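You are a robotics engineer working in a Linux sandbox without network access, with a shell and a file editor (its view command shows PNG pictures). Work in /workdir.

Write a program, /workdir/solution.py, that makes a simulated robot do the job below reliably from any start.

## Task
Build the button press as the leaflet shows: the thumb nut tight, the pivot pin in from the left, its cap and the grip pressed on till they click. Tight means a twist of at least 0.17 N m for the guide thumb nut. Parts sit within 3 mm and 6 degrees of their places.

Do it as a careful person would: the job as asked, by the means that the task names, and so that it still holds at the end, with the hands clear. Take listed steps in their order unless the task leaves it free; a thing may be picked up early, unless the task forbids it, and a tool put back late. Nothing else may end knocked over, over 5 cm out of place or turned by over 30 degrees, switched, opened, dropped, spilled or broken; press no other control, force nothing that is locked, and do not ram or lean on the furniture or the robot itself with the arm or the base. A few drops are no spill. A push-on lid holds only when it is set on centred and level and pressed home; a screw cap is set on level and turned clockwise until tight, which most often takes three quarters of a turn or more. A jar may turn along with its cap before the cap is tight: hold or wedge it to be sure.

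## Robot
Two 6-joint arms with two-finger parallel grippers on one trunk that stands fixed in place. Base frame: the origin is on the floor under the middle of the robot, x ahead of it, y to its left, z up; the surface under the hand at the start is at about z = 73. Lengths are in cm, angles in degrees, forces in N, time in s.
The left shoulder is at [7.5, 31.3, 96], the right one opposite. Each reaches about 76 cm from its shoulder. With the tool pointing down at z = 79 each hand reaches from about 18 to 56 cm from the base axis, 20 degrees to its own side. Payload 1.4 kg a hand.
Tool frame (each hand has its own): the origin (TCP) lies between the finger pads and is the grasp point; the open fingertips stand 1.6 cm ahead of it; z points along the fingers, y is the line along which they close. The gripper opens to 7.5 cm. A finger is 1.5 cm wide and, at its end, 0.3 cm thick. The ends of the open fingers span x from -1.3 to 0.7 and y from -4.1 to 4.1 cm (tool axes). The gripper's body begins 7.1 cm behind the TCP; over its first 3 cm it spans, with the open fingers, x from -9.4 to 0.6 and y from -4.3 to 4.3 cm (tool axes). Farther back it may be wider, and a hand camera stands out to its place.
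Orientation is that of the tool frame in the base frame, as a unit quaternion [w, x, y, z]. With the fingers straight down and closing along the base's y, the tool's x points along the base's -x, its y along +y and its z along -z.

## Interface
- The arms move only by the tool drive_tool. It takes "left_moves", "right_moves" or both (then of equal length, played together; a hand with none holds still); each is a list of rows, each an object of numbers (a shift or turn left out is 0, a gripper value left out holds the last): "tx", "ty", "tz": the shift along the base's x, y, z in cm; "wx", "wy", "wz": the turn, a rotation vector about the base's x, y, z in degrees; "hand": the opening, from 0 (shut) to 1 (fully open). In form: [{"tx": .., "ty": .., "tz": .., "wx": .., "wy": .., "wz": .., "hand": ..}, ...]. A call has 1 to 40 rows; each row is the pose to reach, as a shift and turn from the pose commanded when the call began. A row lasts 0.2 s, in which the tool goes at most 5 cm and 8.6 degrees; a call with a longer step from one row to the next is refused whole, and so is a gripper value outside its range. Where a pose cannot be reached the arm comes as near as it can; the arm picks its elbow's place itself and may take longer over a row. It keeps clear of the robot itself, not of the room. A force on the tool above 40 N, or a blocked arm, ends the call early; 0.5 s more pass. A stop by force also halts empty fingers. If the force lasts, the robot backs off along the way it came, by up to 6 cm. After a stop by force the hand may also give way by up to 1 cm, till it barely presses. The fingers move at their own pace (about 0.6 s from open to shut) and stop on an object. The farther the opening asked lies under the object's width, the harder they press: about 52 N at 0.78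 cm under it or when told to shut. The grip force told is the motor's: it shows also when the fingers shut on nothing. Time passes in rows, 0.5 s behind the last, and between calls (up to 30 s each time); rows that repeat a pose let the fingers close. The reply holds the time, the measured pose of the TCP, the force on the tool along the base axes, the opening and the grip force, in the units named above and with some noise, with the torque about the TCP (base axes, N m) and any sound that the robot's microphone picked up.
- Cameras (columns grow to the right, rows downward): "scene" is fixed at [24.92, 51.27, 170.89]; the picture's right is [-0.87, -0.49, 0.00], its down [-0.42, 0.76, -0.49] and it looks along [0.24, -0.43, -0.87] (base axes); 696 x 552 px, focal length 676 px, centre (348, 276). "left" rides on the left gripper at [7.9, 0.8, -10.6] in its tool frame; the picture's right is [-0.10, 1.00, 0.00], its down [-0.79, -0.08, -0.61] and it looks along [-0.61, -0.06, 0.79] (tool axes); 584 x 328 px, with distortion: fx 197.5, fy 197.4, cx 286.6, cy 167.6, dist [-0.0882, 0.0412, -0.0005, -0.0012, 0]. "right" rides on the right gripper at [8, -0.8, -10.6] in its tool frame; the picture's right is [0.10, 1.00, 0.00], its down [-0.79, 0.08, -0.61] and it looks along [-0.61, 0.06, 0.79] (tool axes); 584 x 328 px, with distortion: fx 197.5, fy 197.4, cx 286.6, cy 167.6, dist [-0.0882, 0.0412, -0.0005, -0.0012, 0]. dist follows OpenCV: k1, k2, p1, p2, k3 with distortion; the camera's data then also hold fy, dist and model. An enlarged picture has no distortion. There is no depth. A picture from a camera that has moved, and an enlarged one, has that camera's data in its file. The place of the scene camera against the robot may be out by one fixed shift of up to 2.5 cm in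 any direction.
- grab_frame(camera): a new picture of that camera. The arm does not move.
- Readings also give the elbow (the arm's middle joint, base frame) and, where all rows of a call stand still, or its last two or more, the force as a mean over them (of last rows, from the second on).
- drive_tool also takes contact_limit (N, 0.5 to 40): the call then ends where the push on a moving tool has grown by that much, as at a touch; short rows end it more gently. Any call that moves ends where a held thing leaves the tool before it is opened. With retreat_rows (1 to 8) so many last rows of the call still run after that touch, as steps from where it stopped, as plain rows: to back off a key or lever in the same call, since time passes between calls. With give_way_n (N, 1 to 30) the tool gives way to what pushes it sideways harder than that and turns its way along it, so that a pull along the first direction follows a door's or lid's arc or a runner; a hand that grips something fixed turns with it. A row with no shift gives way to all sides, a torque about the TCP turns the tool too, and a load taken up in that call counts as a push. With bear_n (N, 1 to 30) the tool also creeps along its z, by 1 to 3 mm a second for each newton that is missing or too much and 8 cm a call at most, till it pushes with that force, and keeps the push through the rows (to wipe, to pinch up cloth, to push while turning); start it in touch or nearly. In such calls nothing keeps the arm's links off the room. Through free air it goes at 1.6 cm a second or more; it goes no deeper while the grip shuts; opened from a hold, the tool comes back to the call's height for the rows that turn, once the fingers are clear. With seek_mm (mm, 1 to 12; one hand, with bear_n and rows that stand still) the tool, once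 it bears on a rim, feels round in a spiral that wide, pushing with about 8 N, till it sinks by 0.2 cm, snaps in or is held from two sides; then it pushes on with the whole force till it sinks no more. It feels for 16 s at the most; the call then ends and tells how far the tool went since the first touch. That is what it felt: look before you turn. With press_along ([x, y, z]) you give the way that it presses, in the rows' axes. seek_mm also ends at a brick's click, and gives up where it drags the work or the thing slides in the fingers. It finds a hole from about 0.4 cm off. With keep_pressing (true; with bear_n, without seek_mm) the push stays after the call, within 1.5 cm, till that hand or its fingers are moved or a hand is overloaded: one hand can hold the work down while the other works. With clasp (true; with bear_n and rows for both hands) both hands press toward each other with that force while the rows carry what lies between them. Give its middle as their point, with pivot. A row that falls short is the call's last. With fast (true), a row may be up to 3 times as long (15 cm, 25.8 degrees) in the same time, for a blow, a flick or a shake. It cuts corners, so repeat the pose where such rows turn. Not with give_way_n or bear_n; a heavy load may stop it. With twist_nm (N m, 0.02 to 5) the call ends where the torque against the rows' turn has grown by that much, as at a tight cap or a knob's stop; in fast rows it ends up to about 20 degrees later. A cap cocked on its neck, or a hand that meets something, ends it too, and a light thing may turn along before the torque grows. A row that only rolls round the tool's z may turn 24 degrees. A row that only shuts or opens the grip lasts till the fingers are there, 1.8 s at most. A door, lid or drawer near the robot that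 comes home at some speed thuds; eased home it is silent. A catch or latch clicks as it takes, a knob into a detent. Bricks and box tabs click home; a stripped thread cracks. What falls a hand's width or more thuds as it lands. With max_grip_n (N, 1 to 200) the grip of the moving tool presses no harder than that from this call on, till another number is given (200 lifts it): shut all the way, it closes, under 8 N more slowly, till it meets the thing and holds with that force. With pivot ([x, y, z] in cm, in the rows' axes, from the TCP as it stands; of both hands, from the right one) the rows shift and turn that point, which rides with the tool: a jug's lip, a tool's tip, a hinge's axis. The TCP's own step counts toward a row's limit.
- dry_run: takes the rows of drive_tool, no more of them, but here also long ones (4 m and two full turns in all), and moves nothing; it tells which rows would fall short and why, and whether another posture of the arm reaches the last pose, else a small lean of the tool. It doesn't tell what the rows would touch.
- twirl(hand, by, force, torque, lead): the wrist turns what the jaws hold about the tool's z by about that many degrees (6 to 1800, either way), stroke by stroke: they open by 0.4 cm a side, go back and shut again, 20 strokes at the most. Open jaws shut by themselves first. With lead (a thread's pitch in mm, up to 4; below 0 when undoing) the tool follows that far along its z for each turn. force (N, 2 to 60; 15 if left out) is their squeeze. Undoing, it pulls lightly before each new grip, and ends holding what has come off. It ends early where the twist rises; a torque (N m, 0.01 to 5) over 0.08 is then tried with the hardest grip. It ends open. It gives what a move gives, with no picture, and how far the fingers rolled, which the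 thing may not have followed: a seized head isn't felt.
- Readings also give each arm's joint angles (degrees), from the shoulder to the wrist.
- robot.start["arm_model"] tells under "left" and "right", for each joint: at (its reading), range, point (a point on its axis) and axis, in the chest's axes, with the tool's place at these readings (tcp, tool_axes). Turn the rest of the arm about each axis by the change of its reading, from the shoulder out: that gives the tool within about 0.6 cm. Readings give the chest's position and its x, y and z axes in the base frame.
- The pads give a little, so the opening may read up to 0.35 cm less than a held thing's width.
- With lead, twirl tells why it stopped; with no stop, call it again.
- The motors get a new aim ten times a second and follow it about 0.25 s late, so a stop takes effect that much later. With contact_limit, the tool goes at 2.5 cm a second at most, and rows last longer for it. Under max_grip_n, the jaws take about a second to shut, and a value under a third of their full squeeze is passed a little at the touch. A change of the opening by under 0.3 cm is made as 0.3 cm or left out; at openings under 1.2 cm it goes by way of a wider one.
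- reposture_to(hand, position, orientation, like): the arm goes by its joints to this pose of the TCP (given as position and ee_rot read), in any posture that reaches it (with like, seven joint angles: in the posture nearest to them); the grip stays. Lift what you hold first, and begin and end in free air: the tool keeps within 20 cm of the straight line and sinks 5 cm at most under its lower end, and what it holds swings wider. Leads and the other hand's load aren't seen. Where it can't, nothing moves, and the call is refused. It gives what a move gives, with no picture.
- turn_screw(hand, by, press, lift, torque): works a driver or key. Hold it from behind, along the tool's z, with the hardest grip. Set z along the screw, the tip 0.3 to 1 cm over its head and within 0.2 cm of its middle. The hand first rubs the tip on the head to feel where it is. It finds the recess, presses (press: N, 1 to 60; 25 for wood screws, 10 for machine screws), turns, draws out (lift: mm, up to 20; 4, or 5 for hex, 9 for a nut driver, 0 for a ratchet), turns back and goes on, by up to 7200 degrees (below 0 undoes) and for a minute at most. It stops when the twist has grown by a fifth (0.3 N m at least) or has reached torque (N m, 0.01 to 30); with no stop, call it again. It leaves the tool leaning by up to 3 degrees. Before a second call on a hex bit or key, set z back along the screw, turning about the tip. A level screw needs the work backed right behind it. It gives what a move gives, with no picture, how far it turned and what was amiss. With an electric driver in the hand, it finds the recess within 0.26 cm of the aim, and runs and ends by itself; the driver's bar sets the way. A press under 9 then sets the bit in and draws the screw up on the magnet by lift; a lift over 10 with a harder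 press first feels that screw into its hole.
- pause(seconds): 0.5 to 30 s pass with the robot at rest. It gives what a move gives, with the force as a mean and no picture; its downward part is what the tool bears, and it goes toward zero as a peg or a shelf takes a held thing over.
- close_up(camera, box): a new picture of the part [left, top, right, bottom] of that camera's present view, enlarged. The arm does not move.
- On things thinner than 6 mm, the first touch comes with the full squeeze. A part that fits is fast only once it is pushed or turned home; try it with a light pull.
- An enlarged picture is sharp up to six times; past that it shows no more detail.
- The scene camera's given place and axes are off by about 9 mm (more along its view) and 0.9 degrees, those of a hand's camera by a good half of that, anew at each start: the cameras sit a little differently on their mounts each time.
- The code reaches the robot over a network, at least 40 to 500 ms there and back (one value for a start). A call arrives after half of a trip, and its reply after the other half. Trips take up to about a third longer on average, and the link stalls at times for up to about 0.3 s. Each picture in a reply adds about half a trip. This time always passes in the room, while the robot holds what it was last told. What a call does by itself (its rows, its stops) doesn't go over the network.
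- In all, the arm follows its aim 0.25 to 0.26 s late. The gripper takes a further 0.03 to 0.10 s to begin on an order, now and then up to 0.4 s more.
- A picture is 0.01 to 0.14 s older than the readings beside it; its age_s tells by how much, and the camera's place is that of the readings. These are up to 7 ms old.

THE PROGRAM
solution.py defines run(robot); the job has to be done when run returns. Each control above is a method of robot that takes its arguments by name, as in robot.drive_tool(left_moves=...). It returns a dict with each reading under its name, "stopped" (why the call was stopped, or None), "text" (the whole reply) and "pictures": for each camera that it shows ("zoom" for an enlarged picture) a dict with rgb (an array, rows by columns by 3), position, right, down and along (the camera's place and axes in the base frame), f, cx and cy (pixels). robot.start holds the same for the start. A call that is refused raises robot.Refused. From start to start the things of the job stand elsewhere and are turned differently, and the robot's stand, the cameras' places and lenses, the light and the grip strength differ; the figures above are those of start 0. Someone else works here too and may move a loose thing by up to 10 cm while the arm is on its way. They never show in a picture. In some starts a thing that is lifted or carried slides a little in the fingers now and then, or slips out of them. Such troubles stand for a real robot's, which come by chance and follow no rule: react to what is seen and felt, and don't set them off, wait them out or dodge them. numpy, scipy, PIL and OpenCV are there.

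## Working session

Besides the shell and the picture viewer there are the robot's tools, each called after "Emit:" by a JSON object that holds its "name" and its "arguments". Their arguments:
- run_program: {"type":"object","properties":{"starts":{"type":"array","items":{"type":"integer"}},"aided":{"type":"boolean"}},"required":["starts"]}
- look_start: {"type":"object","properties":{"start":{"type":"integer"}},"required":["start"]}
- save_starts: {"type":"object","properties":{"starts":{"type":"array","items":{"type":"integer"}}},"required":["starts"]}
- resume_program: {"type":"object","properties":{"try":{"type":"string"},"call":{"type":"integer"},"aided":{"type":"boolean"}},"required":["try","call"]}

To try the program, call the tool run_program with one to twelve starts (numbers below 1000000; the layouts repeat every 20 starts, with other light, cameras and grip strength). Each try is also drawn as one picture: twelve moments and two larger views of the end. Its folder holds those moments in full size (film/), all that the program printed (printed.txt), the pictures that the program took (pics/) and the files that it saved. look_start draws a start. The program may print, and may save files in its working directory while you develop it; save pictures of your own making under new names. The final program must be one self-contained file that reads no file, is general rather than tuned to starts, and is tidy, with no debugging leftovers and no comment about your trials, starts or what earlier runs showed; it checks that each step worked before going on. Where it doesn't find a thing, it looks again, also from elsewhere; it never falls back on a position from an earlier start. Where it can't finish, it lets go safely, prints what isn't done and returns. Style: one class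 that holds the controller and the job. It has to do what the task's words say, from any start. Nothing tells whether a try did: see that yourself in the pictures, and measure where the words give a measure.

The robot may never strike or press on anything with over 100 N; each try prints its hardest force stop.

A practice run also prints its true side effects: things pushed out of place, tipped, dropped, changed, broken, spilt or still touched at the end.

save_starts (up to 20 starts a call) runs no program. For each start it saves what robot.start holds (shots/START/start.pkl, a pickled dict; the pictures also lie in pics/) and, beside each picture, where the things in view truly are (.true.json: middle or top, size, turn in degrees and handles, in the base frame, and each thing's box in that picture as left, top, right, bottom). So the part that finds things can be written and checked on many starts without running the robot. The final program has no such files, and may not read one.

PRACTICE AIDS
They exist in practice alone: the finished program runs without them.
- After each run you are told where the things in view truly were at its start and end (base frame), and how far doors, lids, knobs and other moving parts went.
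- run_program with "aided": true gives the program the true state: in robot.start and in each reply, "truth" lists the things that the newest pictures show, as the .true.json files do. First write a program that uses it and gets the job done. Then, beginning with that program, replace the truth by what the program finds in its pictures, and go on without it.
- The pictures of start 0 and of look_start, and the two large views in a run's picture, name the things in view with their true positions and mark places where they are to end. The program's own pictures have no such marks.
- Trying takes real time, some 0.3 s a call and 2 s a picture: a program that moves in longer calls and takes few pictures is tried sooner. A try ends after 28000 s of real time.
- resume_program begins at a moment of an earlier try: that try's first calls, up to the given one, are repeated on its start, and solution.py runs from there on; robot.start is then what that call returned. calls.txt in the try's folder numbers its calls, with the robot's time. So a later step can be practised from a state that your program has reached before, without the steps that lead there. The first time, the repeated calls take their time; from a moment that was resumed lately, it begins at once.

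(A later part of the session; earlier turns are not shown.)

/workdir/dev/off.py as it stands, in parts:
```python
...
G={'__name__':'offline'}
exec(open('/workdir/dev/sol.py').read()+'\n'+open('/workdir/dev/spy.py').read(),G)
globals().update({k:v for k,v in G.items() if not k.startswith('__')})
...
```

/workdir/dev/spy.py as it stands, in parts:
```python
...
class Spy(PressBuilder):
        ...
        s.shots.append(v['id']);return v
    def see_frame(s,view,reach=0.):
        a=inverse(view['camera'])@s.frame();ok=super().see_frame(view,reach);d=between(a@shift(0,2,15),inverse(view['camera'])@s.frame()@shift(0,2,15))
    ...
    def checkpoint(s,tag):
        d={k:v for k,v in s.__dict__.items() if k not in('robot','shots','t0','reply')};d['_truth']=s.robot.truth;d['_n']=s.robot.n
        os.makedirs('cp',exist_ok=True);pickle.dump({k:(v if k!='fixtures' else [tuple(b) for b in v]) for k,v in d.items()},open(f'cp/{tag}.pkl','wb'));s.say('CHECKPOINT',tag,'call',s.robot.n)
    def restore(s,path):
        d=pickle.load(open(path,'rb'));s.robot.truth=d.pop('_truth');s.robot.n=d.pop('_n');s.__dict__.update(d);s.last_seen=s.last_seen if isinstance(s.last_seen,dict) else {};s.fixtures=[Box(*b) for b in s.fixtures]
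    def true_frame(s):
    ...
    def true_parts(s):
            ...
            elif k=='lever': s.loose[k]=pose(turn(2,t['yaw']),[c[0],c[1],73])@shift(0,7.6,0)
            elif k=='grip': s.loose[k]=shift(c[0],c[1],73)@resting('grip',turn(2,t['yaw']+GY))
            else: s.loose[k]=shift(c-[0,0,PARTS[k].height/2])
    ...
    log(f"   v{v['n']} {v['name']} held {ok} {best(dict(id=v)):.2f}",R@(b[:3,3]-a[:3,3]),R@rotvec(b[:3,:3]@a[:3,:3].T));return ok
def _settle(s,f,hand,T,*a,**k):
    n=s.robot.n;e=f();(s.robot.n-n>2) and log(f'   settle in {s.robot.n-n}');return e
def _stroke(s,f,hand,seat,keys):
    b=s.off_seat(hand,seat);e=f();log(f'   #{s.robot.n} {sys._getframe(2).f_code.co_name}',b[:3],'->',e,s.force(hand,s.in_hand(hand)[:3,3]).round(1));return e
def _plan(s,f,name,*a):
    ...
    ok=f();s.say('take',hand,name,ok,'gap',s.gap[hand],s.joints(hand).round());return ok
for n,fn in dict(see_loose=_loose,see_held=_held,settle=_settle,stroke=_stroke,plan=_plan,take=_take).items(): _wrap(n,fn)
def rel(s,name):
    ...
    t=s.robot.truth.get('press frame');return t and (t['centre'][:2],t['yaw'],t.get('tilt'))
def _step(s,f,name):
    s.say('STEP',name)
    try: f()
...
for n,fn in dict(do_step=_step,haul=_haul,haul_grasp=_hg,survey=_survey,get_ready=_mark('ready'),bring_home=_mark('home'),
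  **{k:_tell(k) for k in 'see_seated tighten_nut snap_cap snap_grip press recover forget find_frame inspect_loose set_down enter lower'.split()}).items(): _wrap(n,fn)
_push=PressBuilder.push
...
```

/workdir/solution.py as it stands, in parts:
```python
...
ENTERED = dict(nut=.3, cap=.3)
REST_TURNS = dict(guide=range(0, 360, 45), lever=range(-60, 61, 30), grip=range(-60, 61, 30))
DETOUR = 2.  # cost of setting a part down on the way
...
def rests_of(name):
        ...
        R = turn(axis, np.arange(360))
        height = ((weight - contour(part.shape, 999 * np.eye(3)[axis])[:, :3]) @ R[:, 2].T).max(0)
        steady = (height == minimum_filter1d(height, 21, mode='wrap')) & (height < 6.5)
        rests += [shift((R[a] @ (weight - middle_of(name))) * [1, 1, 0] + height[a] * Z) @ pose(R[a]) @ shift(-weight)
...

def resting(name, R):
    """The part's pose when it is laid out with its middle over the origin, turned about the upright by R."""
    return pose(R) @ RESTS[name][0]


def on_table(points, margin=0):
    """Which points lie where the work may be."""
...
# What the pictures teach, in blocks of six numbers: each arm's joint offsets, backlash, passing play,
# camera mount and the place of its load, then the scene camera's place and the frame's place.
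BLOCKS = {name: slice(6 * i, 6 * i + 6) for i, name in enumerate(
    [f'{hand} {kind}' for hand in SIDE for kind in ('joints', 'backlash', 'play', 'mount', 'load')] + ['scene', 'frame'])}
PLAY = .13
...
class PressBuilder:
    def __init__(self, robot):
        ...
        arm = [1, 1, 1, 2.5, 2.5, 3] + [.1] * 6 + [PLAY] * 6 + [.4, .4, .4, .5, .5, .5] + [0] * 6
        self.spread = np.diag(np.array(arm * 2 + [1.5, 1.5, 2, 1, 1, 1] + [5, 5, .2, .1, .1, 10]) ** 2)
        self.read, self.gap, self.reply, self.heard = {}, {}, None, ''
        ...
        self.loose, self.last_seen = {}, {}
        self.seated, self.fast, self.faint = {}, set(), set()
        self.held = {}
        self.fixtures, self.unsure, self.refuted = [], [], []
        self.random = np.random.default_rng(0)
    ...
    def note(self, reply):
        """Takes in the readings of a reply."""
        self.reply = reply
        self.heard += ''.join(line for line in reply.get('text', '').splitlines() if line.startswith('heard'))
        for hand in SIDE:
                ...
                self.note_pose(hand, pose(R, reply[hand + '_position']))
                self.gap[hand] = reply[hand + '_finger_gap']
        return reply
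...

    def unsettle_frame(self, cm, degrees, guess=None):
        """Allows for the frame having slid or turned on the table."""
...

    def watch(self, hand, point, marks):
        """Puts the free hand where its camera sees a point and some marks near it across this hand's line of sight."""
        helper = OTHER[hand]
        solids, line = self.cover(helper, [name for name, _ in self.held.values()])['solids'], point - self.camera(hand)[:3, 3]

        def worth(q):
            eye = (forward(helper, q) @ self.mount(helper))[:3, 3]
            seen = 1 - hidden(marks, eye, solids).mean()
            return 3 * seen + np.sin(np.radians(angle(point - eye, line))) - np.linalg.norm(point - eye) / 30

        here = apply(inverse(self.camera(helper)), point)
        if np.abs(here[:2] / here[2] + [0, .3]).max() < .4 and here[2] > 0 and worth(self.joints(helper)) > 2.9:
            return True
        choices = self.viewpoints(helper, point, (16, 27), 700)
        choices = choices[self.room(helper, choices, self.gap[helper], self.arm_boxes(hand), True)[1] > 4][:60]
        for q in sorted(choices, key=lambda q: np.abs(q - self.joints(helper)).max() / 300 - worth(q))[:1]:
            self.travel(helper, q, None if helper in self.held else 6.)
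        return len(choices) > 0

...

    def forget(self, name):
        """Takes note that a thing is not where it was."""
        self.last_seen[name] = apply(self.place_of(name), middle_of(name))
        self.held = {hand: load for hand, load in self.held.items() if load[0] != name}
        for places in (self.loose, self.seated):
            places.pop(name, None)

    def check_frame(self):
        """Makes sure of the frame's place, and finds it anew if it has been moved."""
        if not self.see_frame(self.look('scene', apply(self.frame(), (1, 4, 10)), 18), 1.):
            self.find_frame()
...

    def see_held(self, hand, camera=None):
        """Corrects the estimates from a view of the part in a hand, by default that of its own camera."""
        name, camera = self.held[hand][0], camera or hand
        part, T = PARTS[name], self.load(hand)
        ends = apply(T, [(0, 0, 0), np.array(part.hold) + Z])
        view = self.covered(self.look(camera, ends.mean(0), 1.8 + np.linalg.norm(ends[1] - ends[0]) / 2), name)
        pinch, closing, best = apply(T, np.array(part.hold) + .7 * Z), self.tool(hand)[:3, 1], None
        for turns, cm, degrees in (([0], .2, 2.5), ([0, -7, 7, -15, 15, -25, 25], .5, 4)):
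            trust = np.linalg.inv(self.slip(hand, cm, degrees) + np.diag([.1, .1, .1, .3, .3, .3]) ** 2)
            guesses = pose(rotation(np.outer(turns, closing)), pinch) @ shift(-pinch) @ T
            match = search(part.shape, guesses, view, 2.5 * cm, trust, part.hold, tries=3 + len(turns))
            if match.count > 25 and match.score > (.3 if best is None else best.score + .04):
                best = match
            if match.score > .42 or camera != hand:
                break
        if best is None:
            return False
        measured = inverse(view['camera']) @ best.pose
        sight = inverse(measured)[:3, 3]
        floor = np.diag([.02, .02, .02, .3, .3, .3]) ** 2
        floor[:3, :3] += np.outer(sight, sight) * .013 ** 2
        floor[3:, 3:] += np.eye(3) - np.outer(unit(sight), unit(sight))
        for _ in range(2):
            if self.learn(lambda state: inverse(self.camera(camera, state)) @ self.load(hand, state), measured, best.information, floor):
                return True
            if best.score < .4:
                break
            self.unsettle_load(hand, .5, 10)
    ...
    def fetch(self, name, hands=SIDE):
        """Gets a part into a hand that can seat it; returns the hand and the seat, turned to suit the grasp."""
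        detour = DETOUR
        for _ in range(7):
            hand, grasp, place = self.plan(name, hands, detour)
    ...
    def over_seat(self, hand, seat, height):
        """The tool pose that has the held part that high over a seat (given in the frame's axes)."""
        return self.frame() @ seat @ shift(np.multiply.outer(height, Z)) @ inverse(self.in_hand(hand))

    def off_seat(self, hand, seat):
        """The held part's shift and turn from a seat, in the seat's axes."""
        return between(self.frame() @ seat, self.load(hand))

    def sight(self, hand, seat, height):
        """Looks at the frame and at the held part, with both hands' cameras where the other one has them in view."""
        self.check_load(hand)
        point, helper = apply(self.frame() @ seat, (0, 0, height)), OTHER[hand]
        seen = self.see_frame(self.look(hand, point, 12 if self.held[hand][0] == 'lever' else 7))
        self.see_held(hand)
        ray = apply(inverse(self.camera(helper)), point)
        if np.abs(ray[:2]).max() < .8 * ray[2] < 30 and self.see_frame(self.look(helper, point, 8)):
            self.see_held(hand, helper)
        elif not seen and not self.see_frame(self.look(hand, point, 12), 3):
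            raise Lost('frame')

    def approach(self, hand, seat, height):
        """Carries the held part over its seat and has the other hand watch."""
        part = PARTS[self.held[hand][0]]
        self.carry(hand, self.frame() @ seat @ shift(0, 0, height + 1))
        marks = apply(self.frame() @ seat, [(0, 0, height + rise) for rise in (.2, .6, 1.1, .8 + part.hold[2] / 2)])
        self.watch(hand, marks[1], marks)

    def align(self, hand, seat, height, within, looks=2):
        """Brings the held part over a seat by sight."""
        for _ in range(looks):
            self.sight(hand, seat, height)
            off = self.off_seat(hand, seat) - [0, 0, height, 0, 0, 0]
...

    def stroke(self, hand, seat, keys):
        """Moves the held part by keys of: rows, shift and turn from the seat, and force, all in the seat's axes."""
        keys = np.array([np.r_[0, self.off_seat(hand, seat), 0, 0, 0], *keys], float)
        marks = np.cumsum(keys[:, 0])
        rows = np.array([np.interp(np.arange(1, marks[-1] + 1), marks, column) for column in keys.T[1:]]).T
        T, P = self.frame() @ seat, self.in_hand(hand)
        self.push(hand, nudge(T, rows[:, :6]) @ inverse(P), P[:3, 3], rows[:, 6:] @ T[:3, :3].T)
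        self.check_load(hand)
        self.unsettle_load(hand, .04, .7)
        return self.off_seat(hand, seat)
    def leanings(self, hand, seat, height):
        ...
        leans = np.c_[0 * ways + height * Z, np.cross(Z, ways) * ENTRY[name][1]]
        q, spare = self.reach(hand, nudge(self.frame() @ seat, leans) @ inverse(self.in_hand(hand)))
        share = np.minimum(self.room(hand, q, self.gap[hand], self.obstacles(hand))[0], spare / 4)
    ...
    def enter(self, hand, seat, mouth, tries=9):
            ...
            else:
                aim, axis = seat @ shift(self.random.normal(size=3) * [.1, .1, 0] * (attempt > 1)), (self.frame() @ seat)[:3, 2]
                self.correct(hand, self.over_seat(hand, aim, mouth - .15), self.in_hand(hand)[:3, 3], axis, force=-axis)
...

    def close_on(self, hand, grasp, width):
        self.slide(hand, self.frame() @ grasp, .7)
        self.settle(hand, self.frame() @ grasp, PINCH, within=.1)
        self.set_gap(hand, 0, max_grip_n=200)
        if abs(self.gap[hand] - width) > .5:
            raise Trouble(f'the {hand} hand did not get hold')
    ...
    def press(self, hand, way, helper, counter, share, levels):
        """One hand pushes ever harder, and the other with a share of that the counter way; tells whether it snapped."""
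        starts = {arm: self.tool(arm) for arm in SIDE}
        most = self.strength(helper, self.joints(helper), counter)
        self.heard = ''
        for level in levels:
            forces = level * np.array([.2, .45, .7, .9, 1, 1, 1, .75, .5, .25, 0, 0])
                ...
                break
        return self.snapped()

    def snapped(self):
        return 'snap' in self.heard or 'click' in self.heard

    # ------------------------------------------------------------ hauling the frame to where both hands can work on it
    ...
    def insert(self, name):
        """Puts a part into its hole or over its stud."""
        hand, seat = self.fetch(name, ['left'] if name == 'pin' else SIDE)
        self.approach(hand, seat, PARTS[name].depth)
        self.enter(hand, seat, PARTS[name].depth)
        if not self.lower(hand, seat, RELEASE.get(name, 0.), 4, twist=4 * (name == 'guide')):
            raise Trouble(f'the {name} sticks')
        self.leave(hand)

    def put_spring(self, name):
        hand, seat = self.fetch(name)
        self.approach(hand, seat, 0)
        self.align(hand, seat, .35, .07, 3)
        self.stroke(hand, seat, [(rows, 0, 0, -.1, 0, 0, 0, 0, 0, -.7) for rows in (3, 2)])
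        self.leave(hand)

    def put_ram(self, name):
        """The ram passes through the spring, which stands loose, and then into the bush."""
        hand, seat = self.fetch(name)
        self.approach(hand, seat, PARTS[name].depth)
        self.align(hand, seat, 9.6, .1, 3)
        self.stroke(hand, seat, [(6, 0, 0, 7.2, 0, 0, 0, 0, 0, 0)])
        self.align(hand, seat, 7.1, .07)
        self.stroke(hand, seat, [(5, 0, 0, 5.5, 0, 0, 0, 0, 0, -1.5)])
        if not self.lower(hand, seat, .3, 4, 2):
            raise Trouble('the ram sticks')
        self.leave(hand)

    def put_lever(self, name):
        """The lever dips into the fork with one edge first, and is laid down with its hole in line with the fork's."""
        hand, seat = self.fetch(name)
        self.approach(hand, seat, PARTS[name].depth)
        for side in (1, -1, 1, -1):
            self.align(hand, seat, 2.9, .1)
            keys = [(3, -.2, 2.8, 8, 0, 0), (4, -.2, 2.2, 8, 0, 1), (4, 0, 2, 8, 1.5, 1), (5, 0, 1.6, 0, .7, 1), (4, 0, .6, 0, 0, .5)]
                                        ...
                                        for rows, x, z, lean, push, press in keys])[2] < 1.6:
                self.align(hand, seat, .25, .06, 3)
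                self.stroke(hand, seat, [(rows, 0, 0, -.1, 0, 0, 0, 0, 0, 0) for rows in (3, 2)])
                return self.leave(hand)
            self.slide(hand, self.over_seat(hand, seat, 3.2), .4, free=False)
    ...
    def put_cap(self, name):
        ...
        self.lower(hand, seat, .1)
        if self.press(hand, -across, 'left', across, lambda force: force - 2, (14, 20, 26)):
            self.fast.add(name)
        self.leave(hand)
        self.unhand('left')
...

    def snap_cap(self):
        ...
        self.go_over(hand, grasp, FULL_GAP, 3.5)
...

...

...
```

```bash
cd /workdir; cat > /tmp/e2.py <<'E'
import sys;sys.path.insert(0,'/workdir/dev');from ed import *
sub('''        height = ((weight - contour(part.shape, 999 * np.eye(3)[axis])[:, :3]) @ R[:, 2].T).max(0)
''','''        points = corners_of(part.boxes) if name == 'spring' else contour(part.shape, 999 * np.eye(3)[axis])[:, :3]
        height = ((weight - points) @ R[:, 2].T).max(0)
''')
sub('''

def resting(name, R):
    """The part's pose when it is laid out with its middle over the origin, turned about the upright by R."""
    return pose(R) @ RESTS[name][0]
''','')
sub('''REST_TURNS =''','''DRIFT = {**dict.fromkeys(PARTS, (.12, .12, .5, 1.5, 1.5, .01)), 'guide': (.12, .12, .5, 1.5, 1.5, 2),
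         'spring': (.4, .4, .1, .3, .3, .01), 'lever': (.08, .15, .3, 1.5, 1, 2.5),
         'grip': (.3, .1, .5, 1.5, 2, .01)}  # by how much a part that was left at its seat may be off, in its own axes
REST_TURNS =''')
sub('''# camera mount and the place of its load, then the scene camera's place and the frame's place.
''','''# camera mount and the place of its load, then the places of the scene camera, the frame and the part in focus.
''')
sub("""+ ['scene', 'frame'])}""","""+ ['scene', 'frame', 'focus'])}""")
sub('''[5, 5, .2, .1, .1, 10]) ** 2)''','''[5, 5, .2, .1, .1, 10] + [0] * 6) ** 2)''')
sub('''        self.held = {}
''','''        self.held, self.focus = {}, None
''')
after('unsettle_frame','''
    def work(self, state=None):
        """The frame's pose, shifted as far as the part in focus is off its seat."""
        state = self.state if state is None else state
        seat = PARTS[self.focus].seat if self.focus else np.eye(4)
        return nudge(self.frame(state) @ seat, state[..., BLOCKS['focus']]) @ inverse(seat)

    def focus_on(self, name):
        """Has the pictures correct the place of that seated part from now on, or of none."""
        self.focus, block = name, BLOCKS['focus']
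        self.state[block] = self.spread[block] = self.spread[:, block] = 0
        if name:
            self.state[block] = between(PARTS[name].seat, self.seated[name])
            self.unsettle_focus(1)

    def unsettle_focus(self, share):
        if self.focus:
            self.spread[BLOCKS['focus'], BLOCKS['focus']] += np.diag(np.multiply(DRIFT[self.focus], share) ** 2)
''')
after('learn','''
    def learn_part(self, view, match, place):
        """Kalman update from the match of a small part; place tells its pose for a state."""
        measured = inverse(view['camera']) @ match.pose
        sight = inverse(measured)[:3, 3]
        floor = np.diag([.02, .02, .02, .3, .3, .3]) ** 2
        floor[:3, :3] += np.outer(sight, sight) * .013 ** 2
        floor[3:, 3:] += np.eye(3) - np.outer(unit(sight), unit(sight))
        return self.learn(lambda state: inverse(self.camera(view['name'], state)) @ place(state), measured, match.information, floor)
''')
after('see_frame','''
    def see_focus(self, camera, point, radius, reach=.5):
        """Corrects the place of the part in focus; tells whether it is there, or None if the camera can't see its place."""
        name = self.focus
        part, view = PARTS[name], self.covered(self.look(camera, point, radius), name)
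        guesses = self.work() @ part.seat @ pose(turn(2, [0, -1.5, 1.5, -3, 3] if name == 'lever' else [0]))
        if len(outline(part.shape, guesses[0], view)) < 40:
            return None
        match = search(part.shape, guesses, view, reach, trust_of(*DRIFT[name]), part.hold, tries=4 + len(guesses))
        seen = match.score > .36 and match.count > 25 and self.learn_part(view, match, lambda state: self.work(state) @ part.seat)
        self.seated[name] = nudge(part.seat, self.state[BLOCKS['focus']])
        return seen
''')
method('see_held','''
    def see_held(self, hand, camera=None):
        """Corrects the estimates from a view of the held part; tells whether it is seen, or None if it is out of sight."""
        name, camera = self.held[hand][0], camera or hand
        part, T = PARTS[name], self.load(hand)
        ends = apply(T, [(0, 0, 0), np.array(part.hold) + Z])
        view = self.covered(self.look(camera, ends.mean(0), 1.8 + np.linalg.norm(ends[1] - ends[0]) / 2), name)
        shown = len(outline(part.shape, T, view))
        if shown < 35:
            return None
        pinch, closing, best = apply(T, np.array(part.hold) + .7 * Z), self.tool(hand)[:3, 1], None
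        for turns, cm, degrees, enough in (([0], .2, 2.5, .3), ([0, -7, 7, -15, 15, -25, 25], .5, 4, .4)):
            trust = np.linalg.inv(self.slip(hand, cm, degrees) + np.diag([.1, .1, .1, .3, .3, .3]) ** 2)
            guesses = pose(rotation(np.outer(turns, closing)), pinch) @ shift(-pinch) @ T
            match = search(part.shape, guesses, view, 2.5 * cm, trust, part.hold, tries=3 + len(turns))
            if match.count > .6 * shown and match.score > max(enough, best.score + .08 if best else 0):
                best = match
            if match.score > .42:
                break
        for _ in range(2 if best else 0):
            if self.learn_part(view, best, lambda state: self.load(hand, state)):
                return True
            if best.score < .42:
                break
            self.unsettle_load(hand, .5, 10)
        return False
''')
method('forget','''
    def forget(self, name):
        """Takes note that a thing is not where it was."""
        self.last_seen[name] = apply(self.place_of(name), middle_of(name))
        self.held = {hand: load for hand, load in self.held.items() if load[0] != name}
        self.fast.discard(name)
        self.focus_on(None)
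        for places in (self.loose, self.seated):
            places.pop(name, None)
''')
sub('''        return self.frame() @ seat @ shift(np.multiply.outer(height, Z)) @ inverse(self.in_hand(hand))''','''        return self.work() @ seat @ shift(0, 0, height) @ inverse(self.in_hand(hand))''')
sub('''        return between(self.frame() @ seat, self.load(hand))''','''        return between(self.work() @ seat, self.load(hand))''')
method('sight','''
    def sight(self, hand, seat, height):
        """Looks at the frame, the held part and the part in focus with each hand's camera that has them in view.

        Tells whether all that should be seen was seen."""
        self.check_load(hand)
        point = apply(self.work() @ seat, (0, 0, height))
        radius = 7 + 5 * (self.held[hand][0] == 'lever') + max(distance(point, boxes_at(self.frame(), FRAME_BOXES)) - 2, 0)
        frames, parts, bases = [], [], []
        for camera in (hand, OTHER[hand]):
            ray = apply(inverse(self.camera(camera)), point)
            if camera == hand or np.abs(ray[:2]).max() < .8 * ray[2] < 30:
                frames.append(self.see_frame(self.look(camera, point, radius)) or self.see_frame(self.look(camera, point, 20), 2.))
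                if frames[-1] or camera == hand:
                    parts.append(self.see_held(hand, camera))
                if frames[-1] and self.focus:
                    bases.append(self.see_focus(camera, point, 4.5))
        if not any(frames):
            raise Lost('the frame is not where it was')
        return all(any(seen) or False not in seen for seen in (parts, bases))
''')
method('approach','''
    def approach(self, hand, seat, height):
        """Carries the held part over its seat and has the other hand watch."""
        self.carry(hand, self.work() @ seat @ shift(0, 0, height + 1))
        self.watch_seat(hand, seat, height)

    def watch_seat(self, hand, seat, height, anew=False):
        rises = [.2, .6, 1.1, .8 + PARTS[self.held[hand][0]].hold[2] / 2] + [-1] * bool(self.focus)
        marks = apply(self.work() @ seat, np.outer(np.add(height, rises), Z))
        self.watch(hand, marks[1], marks, anew)
''')
method('align','''
    def align(self, hand, seat, height, within):
        """Brings the held part over a seat by sight."""
        name, misses = self.held[hand][0], 0
        for look in range(5):
            before = self.off_seat(hand, seat)
            if not self.sight(hand, seat, height):
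                misses += 1
                if misses > 2 or self.gripping(OTHER[hand]):
                    raise Trouble(f'the {name} or its place is not seen')
                self.watch_seat(hand, seat, height, True)
                continue
            off, T = self.off_seat(hand, seat), self.over_seat(hand, seat, height)
            if self.reach(hand, T)[1] < -1:
                raise Trouble(f'the {hand} hand cannot reach the place of the {name}')
            far = np.linalg.norm(off[:3] - height * Z) > .5 or np.linalg.norm(off[3:]) > 3
            if far:
                self.slide(hand, T, .5)
            self.settle(hand, T, self.in_hand(hand)[:3, 3], (self.work() @ seat)[:3, 2], within)
            if np.linalg.norm(off[:3] - before[:3]) < .25 and (look or not far):
                return
''')
method('stroke','''
    def stroke(self, hand, seat, keys):
        """Traces keys from a seat with the held part, which may touch something; returns how far off the seat it ends."""
        self.trace(hand, self.work() @ seat, self.in_hand(hand), keys)
        self.check_load(hand)
        self.unsettle_load(hand, .04, .7)
        self.unsettle_focus(.5)
        return self.off_seat(hand, seat)
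''')
after('pushing','''
    def trace(self, hand, T, P, keys):
        """Moves the pose P, which rides with the tool, by keys of: rows, shift and turn from T, and force, in the axes of T."""
        keys = np.array([np.r_[0, between(T, self.tool(hand) @ P), 0, 0, 0], *keys], float)
        marks = np.cumsum(keys[:, 0])
        rows = np.array([np.interp(np.arange(1, marks[-1] + 1), marks, column) for column in keys.T[1:]]).T
        self.push(hand, nudge(T, rows[:, :6]) @ inverse(P), P[:3, 3], rows[:, 6:] @ T[:3, :3].T)
''')
method('force','');method('wrench','')
after('set_gap','''
    def gripping(self, hand):
        return self.gap[hand] > .5 and self.grip[hand] > 5
''')
sub('''        self.read, self.gap, self.reply, self.heard = {}, {}, None, \'\'''','''        self.read, self.gap, self.grip, self.heard = {}, {}, {}, \'\'''')
sub('''        self.reply = reply
''','')
sub('''                self.gap[hand] = reply[hand + '_finger_gap']''','''                self.gap[hand], self.grip[hand] = reply[hand + '_finger_gap'], reply[hand + '_gripper_force']''')
sub('''            elif self.gap[hand] > .5 and self.reply.get(hand + '_gripper_force', 0) > 5:''','''            elif self.gripping(hand):''')
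sub('''    def watch(self, hand, point, marks):''','''    def watch(self, hand, point, marks, anew):''')
sub('''        solids, line = self.cover(helper, [name for name, _ in self.held.values()])['solids'], point - self.camera(hand)[:3, 3]
''','''        solids, line = self.cover(helper, [self.held[hand][0], self.focus])['solids'], point - self.camera(hand)[:3, 3]
        last = point - self.camera(helper)[:3, 3]
''')
sub('''            seen = 1 - hidden(marks, eye, solids).mean()
''','''            seen = 1 - hidden(marks, eye, solids).mean() - .5 * (anew and angle(point - eye, last) < 25)
''')
sub('''        for q in sorted(choices, key=lambda q: np.abs(q - self.joints(helper)).max() / 300 - worth(q))[:1]:
            self.travel(helper, q, None if helper in self.held else 6.)
        return len(choices) > 0''','''        for q in sorted(choices, key=lambda q: np.abs(q - self.joints(helper)).max() / 300 - worth(q))[:1]:
            self.travel(helper, q, 6.)''')
sub('''worth(self.joints(helper)) > 2.9:
            return True''','''worth(self.joints(helper)) > 2.9:
            return''')
sub('''        q, spare = self.reach(hand, nudge(self.frame() @ seat, leans) @ inverse(self.in_hand(hand)))''','''        q, spare = self.reach(hand, nudge(self.work() @ seat, leans) @ inverse(self.in_hand(hand)))''')
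sub('''* (attempt > 1)), (self.frame() @ seat)[:3, 2]''','''* (attempt > 1)), (self.work() @ seat)[:3, 2]''')
sub('''        self.heard = ''
        for level in levels:''','''        for level in levels:''')
sub('''                break
        return self.snapped()

    def snapped''','''                break

    def snapped''')
sub('''the counter way; tells whether it snapped."""''','''the counter way, till it snaps."""''')
sub('''        detour = DETOUR
        for _ in range(7):''','''        if name in self.seated:
            return self.retake(name, hands)
        detour = DETOUR
        for _ in range(7):''')
after('fetch','''
    def retake(self, name, hands):
        """Draws a part that is amiss at its seat out again; returns the hand and the seat."""
        part, plans = PARTS[name], []
        for hand in hands:
            cost, grasps = self.options(hand, name, self.place_of(name), True)
            cost += self.liking(name)
            plans.append((cost.min(), hand, self.seated[name] @ grasps[cost.argmin()]))
        cost, hand, grasp = min(plans, key=lambda plan: plan[0])
        if not np.isfinite(cost):
            raise Trouble(f'there is no way to take the {name} again')
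        self.go_over(hand, grasp, part.width + 1.4, 2.5)
        self.close_on(hand, grasp, part.width, SQUEEZE.get(name, 200))
        self.note_load(hand, name, self.frame() @ self.seated.pop(name))
        self.withdraw(hand)
        return hand, part.seat
''')
sub('''    def close_on(self, hand, grasp, width):''','''    def close_on(self, hand, grasp, width, squeeze=200):''')
sub('''        self.set_gap(hand, 0, max_grip_n=200)
        if abs(self.gap[hand] - width) > .5:''','''        self.set_gap(hand, 0, max_grip_n=squeeze)
        if abs(self.gap[hand] - width) > .5:''')
# ---- the job
method('leave','''
    def leave(self, hand, seat):
        """Makes sure that the held part is at its seat, leaves it there and draws the hand back."""
        name = self.held[hand][0]
        self.sight(hand, seat, self.off_seat(hand, seat)[2])
        if np.hypot(*self.off_seat(hand, seat)[:2]) > .5:
            raise Trouble(f'the {name} is beside its place')
        self.let_go(hand)
        self.seated[name] = inverse(self.frame()) @ self.work() @ PARTS[name].seat
        self.slide(hand, self.tool(hand) @ shift(0, 0, -2.5), .6)
''')
sub('''        self.approach(hand, seat, PARTS[name].depth)
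        self.enter(hand, seat, PARTS[name].depth)
        if not self.lower(hand, seat, RELEASE.get(name, 0.), 4, twist=4 * (name == 'guide')):
            raise Trouble(f'the {name} sticks')
        self.leave(hand)''','''        self.focus_on('lever' if name == 'grip' else None)
        self.approach(hand, seat, PARTS[name].depth)
        self.enter(hand, seat, PARTS[name].depth)
        if not self.lower(hand, seat, RELEASE.get(name, 0.), 4, twist=4 * (name == 'guide')):
            raise Trouble(f'the {name} sticks')
        self.leave(hand, seat)''')
sub('''"""Puts a part into its hole or over its stud."""''','''"""Puts a part into its hole or over its stud or rod."""''')
method('put_spring','''
    def put_spring(self, name):
        hand, seat = self.fetch(name)
        self.approach(hand, seat, 0)
        for _ in range(4):
            self.align(hand, seat, .35, .07)
            self.stroke(hand, seat, [(rows, 0, 0, -.1, 0, 0, 0, 0, 0, -.7) for rows in (3, 2)])
            if np.hypot(*self.off_seat(hand, seat)[:2]) < .2:
                break
            self.slide(hand, self.over_seat(hand, seat, .5), .4, free=False)
        self.lower(hand, seat, 0, 1, 1.5)
        self.leave(hand, seat)
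''')
method('put_ram','''
    def put_ram(self, name):
        """The ram passes through the spring, wherever that stands, and takes it along to the bush's bore."""
        hand, seat = self.fetch(name)
        self.focus_on('spring')
        self.approach(hand, seat, PARTS[name].depth)
        self.align(hand, seat, 9.5, .07)
        self.stroke(hand, seat, [(4, 0, 0, 7.8, 0, 0, 0, 0, 0, 0)])
        if not self.sight(hand, seat, 7.8) or np.hypot(*self.off_seat(hand, seat)[:2]) > .45:
            raise Trouble('the ram is not in the spring')
        self.focus_on(None)
        self.align(hand, seat, 7.2, .07)
        self.stroke(hand, seat, [(5, 0, 0, 5.5, 0, 0, 0, 0, 0, -1.5)])
        if not self.lower(hand, seat, .3, 4, 2):
            raise Trouble('the ram sticks')
        self.seated['spring'] = PARTS['spring'].seat
        self.leave(hand, seat)
''')
sub('''                self.align(hand, seat, .25, .06, 3)
                self.stroke(hand, seat, [(rows, 0, 0, -.1, 0, 0, 0, 0, 0, 0) for rows in (3, 2)])
                return self.leave(hand)''','''                self.align(hand, seat, .25, .06)
                self.stroke(hand, seat, [(rows, 0, 0, -.1, 0, 0, 0, 0, 0, 0) for rows in (3, 2)])
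                return self.leave(hand, seat)''')
sub('''        if self.press(hand, -across, 'left', across, lambda force: force - 2, (14, 20, 26)):
            self.fast.add(name)
        self.leave(hand)''','''        self.press(hand, -across, 'left', across, lambda force: force - 2, (12, 20, 27))
        self.leave(hand, seat)''')
method('snap_cap','''
    def snap_cap(self):
        """Squeezes the pin's head and the cap in one hand. They barely fit, so one finger first leans on the head."""
        grasps = pose(tool_axes(*np.meshgrid([90, -90], np.arange(-60, 76, 5.))), PIVOT + .2 * X).reshape(-1, 4, 4) @ shift(-PINCH)
        hand, grasp = self.best_of({hand: self.grasp_worth(hand, grasps, FULL_GAP, ['pin', 'cap', 'arm']) for hand in SIDE}, grasps)
        side = -np.sign(grasp[0, 1])
        finger = shift(0, side * FULL_GAP / 2, FINGERTIP[2])
        start = grasp @ nudge(finger, np.array([0, .3 * side, -2.4, 10 * side, 0, 0])) @ inverse(finger)
        self.go_over(hand, start, FULL_GAP, 1.5)
        self.slide(hand, self.frame() @ start, .5)
        self.see_frame(self.look(hand, apply(self.frame(), PIVOT), 7))
        self.settle(hand, self.frame() @ start, finger[:3, 3], within=.12)
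        keys = [(4, .3, 1, 10, 0, 0), (3, -.2, 1, 10, 3, 0), (2, -.2, 1, 10, 3, 0), (5, -.2, .8, 0, 2.5, 0), (4, -.15, 0, 0, 1, 1.5)]
        self.trace(hand, self.frame() @ grasp @ finger, finger, [(rows, 0, side * out, -back, side * lean, 0, 0, 0, -side * push, ahead)
                                                                 for rows, out, back, lean, push, ahead in keys])
        if between(self.frame() @ grasp, self.tool(hand))[2] > -.8:
            self.follow(hand, self.joints(hand)[None], free=False)
            self.set_gap(hand, 0, max_grip_n=200)
            self.note(self.robot.pause(seconds=.5))
            self.set_gap(hand, FULL_GAP)
        self.slide(hand, self.tool(hand) @ shift(0, 0, -3), .5, free=False)
        return self.snapped()
''')
sub('''        knob = PARTS['grip'].seat @ grasp_table(KNOB).reshape(-1, 4, 4)''','''        knob = self.seated['grip'] @ grasp_table(KNOB).reshape(-1, 4, 4)''')
sub('''        back = self.frame()[:3, 1]
''','''        back = -self.place_of('grip')[:3, 2]
''')
sub('''        snapped = self.press(hand, back, helper, -Z, lambda force: 1.3 * force - 7, (22, 27, 31, 35, 39, 43))
        self.unhand(hand)
        self.slide(helper, shift(0, 0, 2.5) @ self.tool(helper), .6)
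        return snapped''','''        self.press(hand, back, helper, -Z, lambda force: 1.3 * force - 7, (22, 27, 31, 35, 39, 43))
        self.unhand(hand)
        self.slide(helper, shift(0, 0, 2.5) @ self.tool(helper), .6)
        return self.snapped()''')
method('see_seated','''
    def see_seated(self, name):
        """Looks at a part that was left at its seat and tells whether it sits well; one that is gone is forgotten."""
        part, marks = PARTS[name], apply(self.place_of(name), core_of(name))
        point = apply(self.place_of(name), np.array(part.hold) * [0, 0, 1])
        marks = marks[distance(marks, boxes_at(self.frame(), FRAME_BOXES)) > .1]
        self.focus_on(name)
        sightings = 0
        for _ in range(4):
            hand = self.view_from_near(point, marks, [*self.seated])
            if self.see_frame(self.look(hand, point, 15 if name == 'grip' else 9), 1.) and self.see_focus(hand, point, 3.5 + .2 * size_of(name), 1.2):
                sightings += 1
                off = between(part.seat, self.seated[name])
                well = off[2] < SEATED_BELOW.get(name, .3) and np.hypot(*off[:2]) < SEATED_WITHIN.get(name, .25)
                if well or sightings > 1:
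                    break
        self.focus_on(None)
        if not sightings:
            self.forget(name)
            raise Lost(f'the {name} is not at its place')
        return well
''')
sub('''REST_TURNS =''','''SEATED_BELOW, SEATED_WITHIN = dict(nut=.9, grip=1.), dict(spring=.55, grip=1.)  # where more than 3 mm off will do for a time
REST_TURNS =''')
method('do_step','''
    def to_do(self):
        return [name for name in STEPS if name not in self.fast]

    def do_step(self):
        """Puts the next part on, checks it and makes it fast."""
        name = self.to_do()[0]
        if name == 'ram' and self.retried and not self.see_seated('spring'):
            self.fast.discard('spring')
            return
        if name not in self.seated or not self.see_seated(name):
            self.heard = ''
            dict(spring=self.put_spring, ram=self.put_ram, lever=self.put_lever, cap=self.put_cap).get(name, self.insert)(name)
            if not self.see_seated(name):
                raise Trouble(f'the {name} does not sit well')
        fasten = dict(nut=self.tighten_nut, cap=self.snap_cap, grip=self.snap_grip).get(name)
        if fasten and not (name != 'nut' and self.snapped()) and not fasten():
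            raise Trouble(f'the {name} is not fast')
        self.fast.add(name)
'''.replace("name == 'ram' and self.retried and","name == 'ram' and name not in self.seated and name in self.tried and").replace("        if name not in self.seated or not","        self.tried.add(name)\n        if name not in self.seated or not"))
sub('''        self.seated, self.fast, self.faint = {}, set(), set()''','''        self.seated, self.tried, self.fast, self.faint = {}, set(), set(), set()''')
sub('''        print('trying again, as', trouble)
''','''        print('trying again, as', trouble)
        self.focus_on(None)
''')
sub('''        if np.hypot(*off[:2]) < 1.5 and''','''        if np.hypot(*off[:2]) < 2.8 and''')
sub('''            for name in STEPS:
                if name in self.fast:
                    continue
                self.persist(self.survey)
                self.persist(self.do_step, name)
            print('The press is built.')
        except (Trouble, self.robot.Refused) as trouble:
            print(f'Stopped, as {trouble}. Not done:', ', '.join(name for name in STEPS if name not in self.fast))
''','''            for _ in range(2 * len(STEPS)):
                if self.to_do():
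                    self.persist(self.survey)
                    self.persist(self.do_step)
        except (Trouble, self.robot.Refused) as trouble:
            print('Stopped, as', trouble)
        print('Not done: ' + ', '.join(self.to_do()) if self.to_do() else 'The press is built.')
''')
E
python /tmp/e2.py && python - <<'E'
import re
p='/workdir/dev/spy.py';t=open(p).read()
t=t.replace("""e,s.force(hand,s.in_hand(hand)[:3,3]).round(1));return e""","""e,'lag',*s.lag[hand][:,:4].round(1));return e""")
t=t.replace("""def _step(s,f,name):
    s.say('STEP',name)""","""def _step(s,f):
    name=s.to_do()[0];s.say('STEP',name)""")
t=t.replace("s.loose[k]=shift(c[0],c[1],73)@resting('grip',turn(2,t['yaw']+GY))","s.loose[k]=shift(c[0],c[1],73)@pose(turn(2,t['yaw']+GY))@RESTS['grip'][0]")
t=t.replace("if k not in('robot','shots','t0','reply')}","if k not in('robot','shots','t0')}")
t=t.replace("s.fixtures=[Box(*b) for b in s.fixtures]","""s.fixtures=[Box(*b) for b in s.fixtures];s.troubles=0
        n=6*len(BLOCKS)-len(s.state);s.state=np.pad(s.state,(0,n));s.spread=np.pad(s.spread,(0,n))""")
t=t.replace("def _settle(","""def _focus(s,f,camera,*a):
    ok=f();v=s.shots[-1];log(f"   v{v['n']} {camera} focus {s.focus} {ok} {best(dict(id=v)):.2f}",s.state[BLOCKS['focus']]);return ok
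_wrap('see_focus',_focus)
def _settle(""")
t=t.replace("set_down enter lower'","set_down enter lower retake leave'")
open(p,'w').write(t)
E
cat > dev/res.py <<'E'
def run(robot):
    import re,glob
    cv2.setNumThreads(1)
    start=re.search(r'start(\d+)',os.getcwd()).group(1)
    s=resumed(robot,RESUME[int(start)]);guarded(s,s.build)
E
cat > res.sh <<'E'
#!/bin/bash
# res.sh RUN TAG : build a resume solution
cd /workdir; s=${1##*start}; (cat dev/res.py; echo "RESUME={$s:'/workdir/runs/$1/cp/$2.pkl'}"; [ -n "$3" ] && cat $3) > /tmp/tail.py; python build.py /tmp/tail.py; grep "CHECKPOINT $2 " runs/$1/log.txt
E
chmod +x res.sh; ./res.sh 040_start3 pin; python -c "
import ast;ast.parse(open('/workdir/solution.py').read())"; cd dev; python -c "
from off import *
print(RESTS['spring'])
s=load('040_start3','pin');print(s.work()-s.frame(),s.fast,s.to_do())"
```

```text
[#610 t=988 real=903 cpu=75] CHECKPOINT pin call 610
[array([[1., 0., 0., 0.],
       [0., 1., 0., 0.],
       [0., 0., 1., 0.],
       [0., 0., 0., 1.]]), array([[ 1. ,  0. ,  0. ,  0. ],
       [ 0. ,  0. , -1. ,  1.2],
       [ 0. ,  1. ,  0. ,  1.1],
       [ 0. ,  0. ,  0. ,  1. ]])]
[[0. 0. 0. 0.]
 [0. 0. 0. 0.]
 [0. 0. 0. 0.]
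 [0. 0. 0. 0.]] {'die', 'ram', 'guide', 'pin', 'nut', 'bush', 'spring', 'lever'} ['cap', 'grip']
```

Emit:
{"name": "resume_program", "arguments": {"try": "040_start3", "call": 610, "aided": true}}

```text
start 3: the program ran to its end; ended at 1513 s after 542 calls; force stops 0; side effects: none; picture: runs/041_start3/film.png
truly, at the start (base frame, cm): press frame middle [49.3, -12.7, 85.1], turned -87.0 degrees; lower die middle [45.3, 7.1, 76.4], turned -87.0 degrees; guide bush middle [34.0, 21.4, 74.8], turned -100.0 degrees; return spring middle [29.9, -4.2, 74.2], turned 41.0 degrees; press ram middle [52.9, 21.7, 78.0], turned 144.0 degrees; press lever middle [34.8, -25.6, 74.0], turned -2.0 degrees; pivot pin middle [45.1, 12.6, 77.0], turned -87.0 degrees; edge guide middle [39.9, -54.3, 74.1], turned -12.0 degrees; pivot cap middle [49.3, -30.1, 73.8], turned 38.0 degrees; lever grip middle [56.9, -38.7, 74.4], turned 19.0 degrees; guide thumb nut middle [32.7, -42.9, 73.9], turned -13.0 degrees; pink coat button middle [56.2, 48.2, 74.2], turned 146.0 degrees; die block middle [45.1, 12.6, 74.6], turned -87.0 degrees; blue coat button middle [56.3, 52.5, 74.2], turned -82.0 degrees; black coat button middle [60.5, 48.1, 74.2], turned 12.0 degrees; teal coat button middle [60.3, 52.4, 74.2], turned -28.0 degrees
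truly, at the end (base frame, cm): press frame middle [49.3, -12.7, 85.1], turned -87.0 degrees; lower die middle [45.0, -11.2, 78.9], turned 26.0 degrees; guide bush middle [45.0, -11.2, 89.5], turned -155.0 degrees; return spring middle [45.0, -11.1, 92.5], turned -4.0 degrees; press ram middle [45.0, -11.2, 89.7], turned 105.0 degrees; press lever middle [43.0, -11.6, 95.7], turned -85.0 degrees; pivot pin middle [50.6, -10.8, 95.7], turned 3.0 degrees; edge guide middle [45.3, -17.5, 79.8], turned -88.0 degrees; pivot cap middle [50.7, -13.8, 95.7], turned 3.0 degrees; lever grip middle [34.1, -12.4, 95.6], turned -89.0 degrees; guide thumb nut middle [45.3, -17.8, 80.2], turned 34.0 degrees
trying again, as the grip does not go in
The press is built.
```

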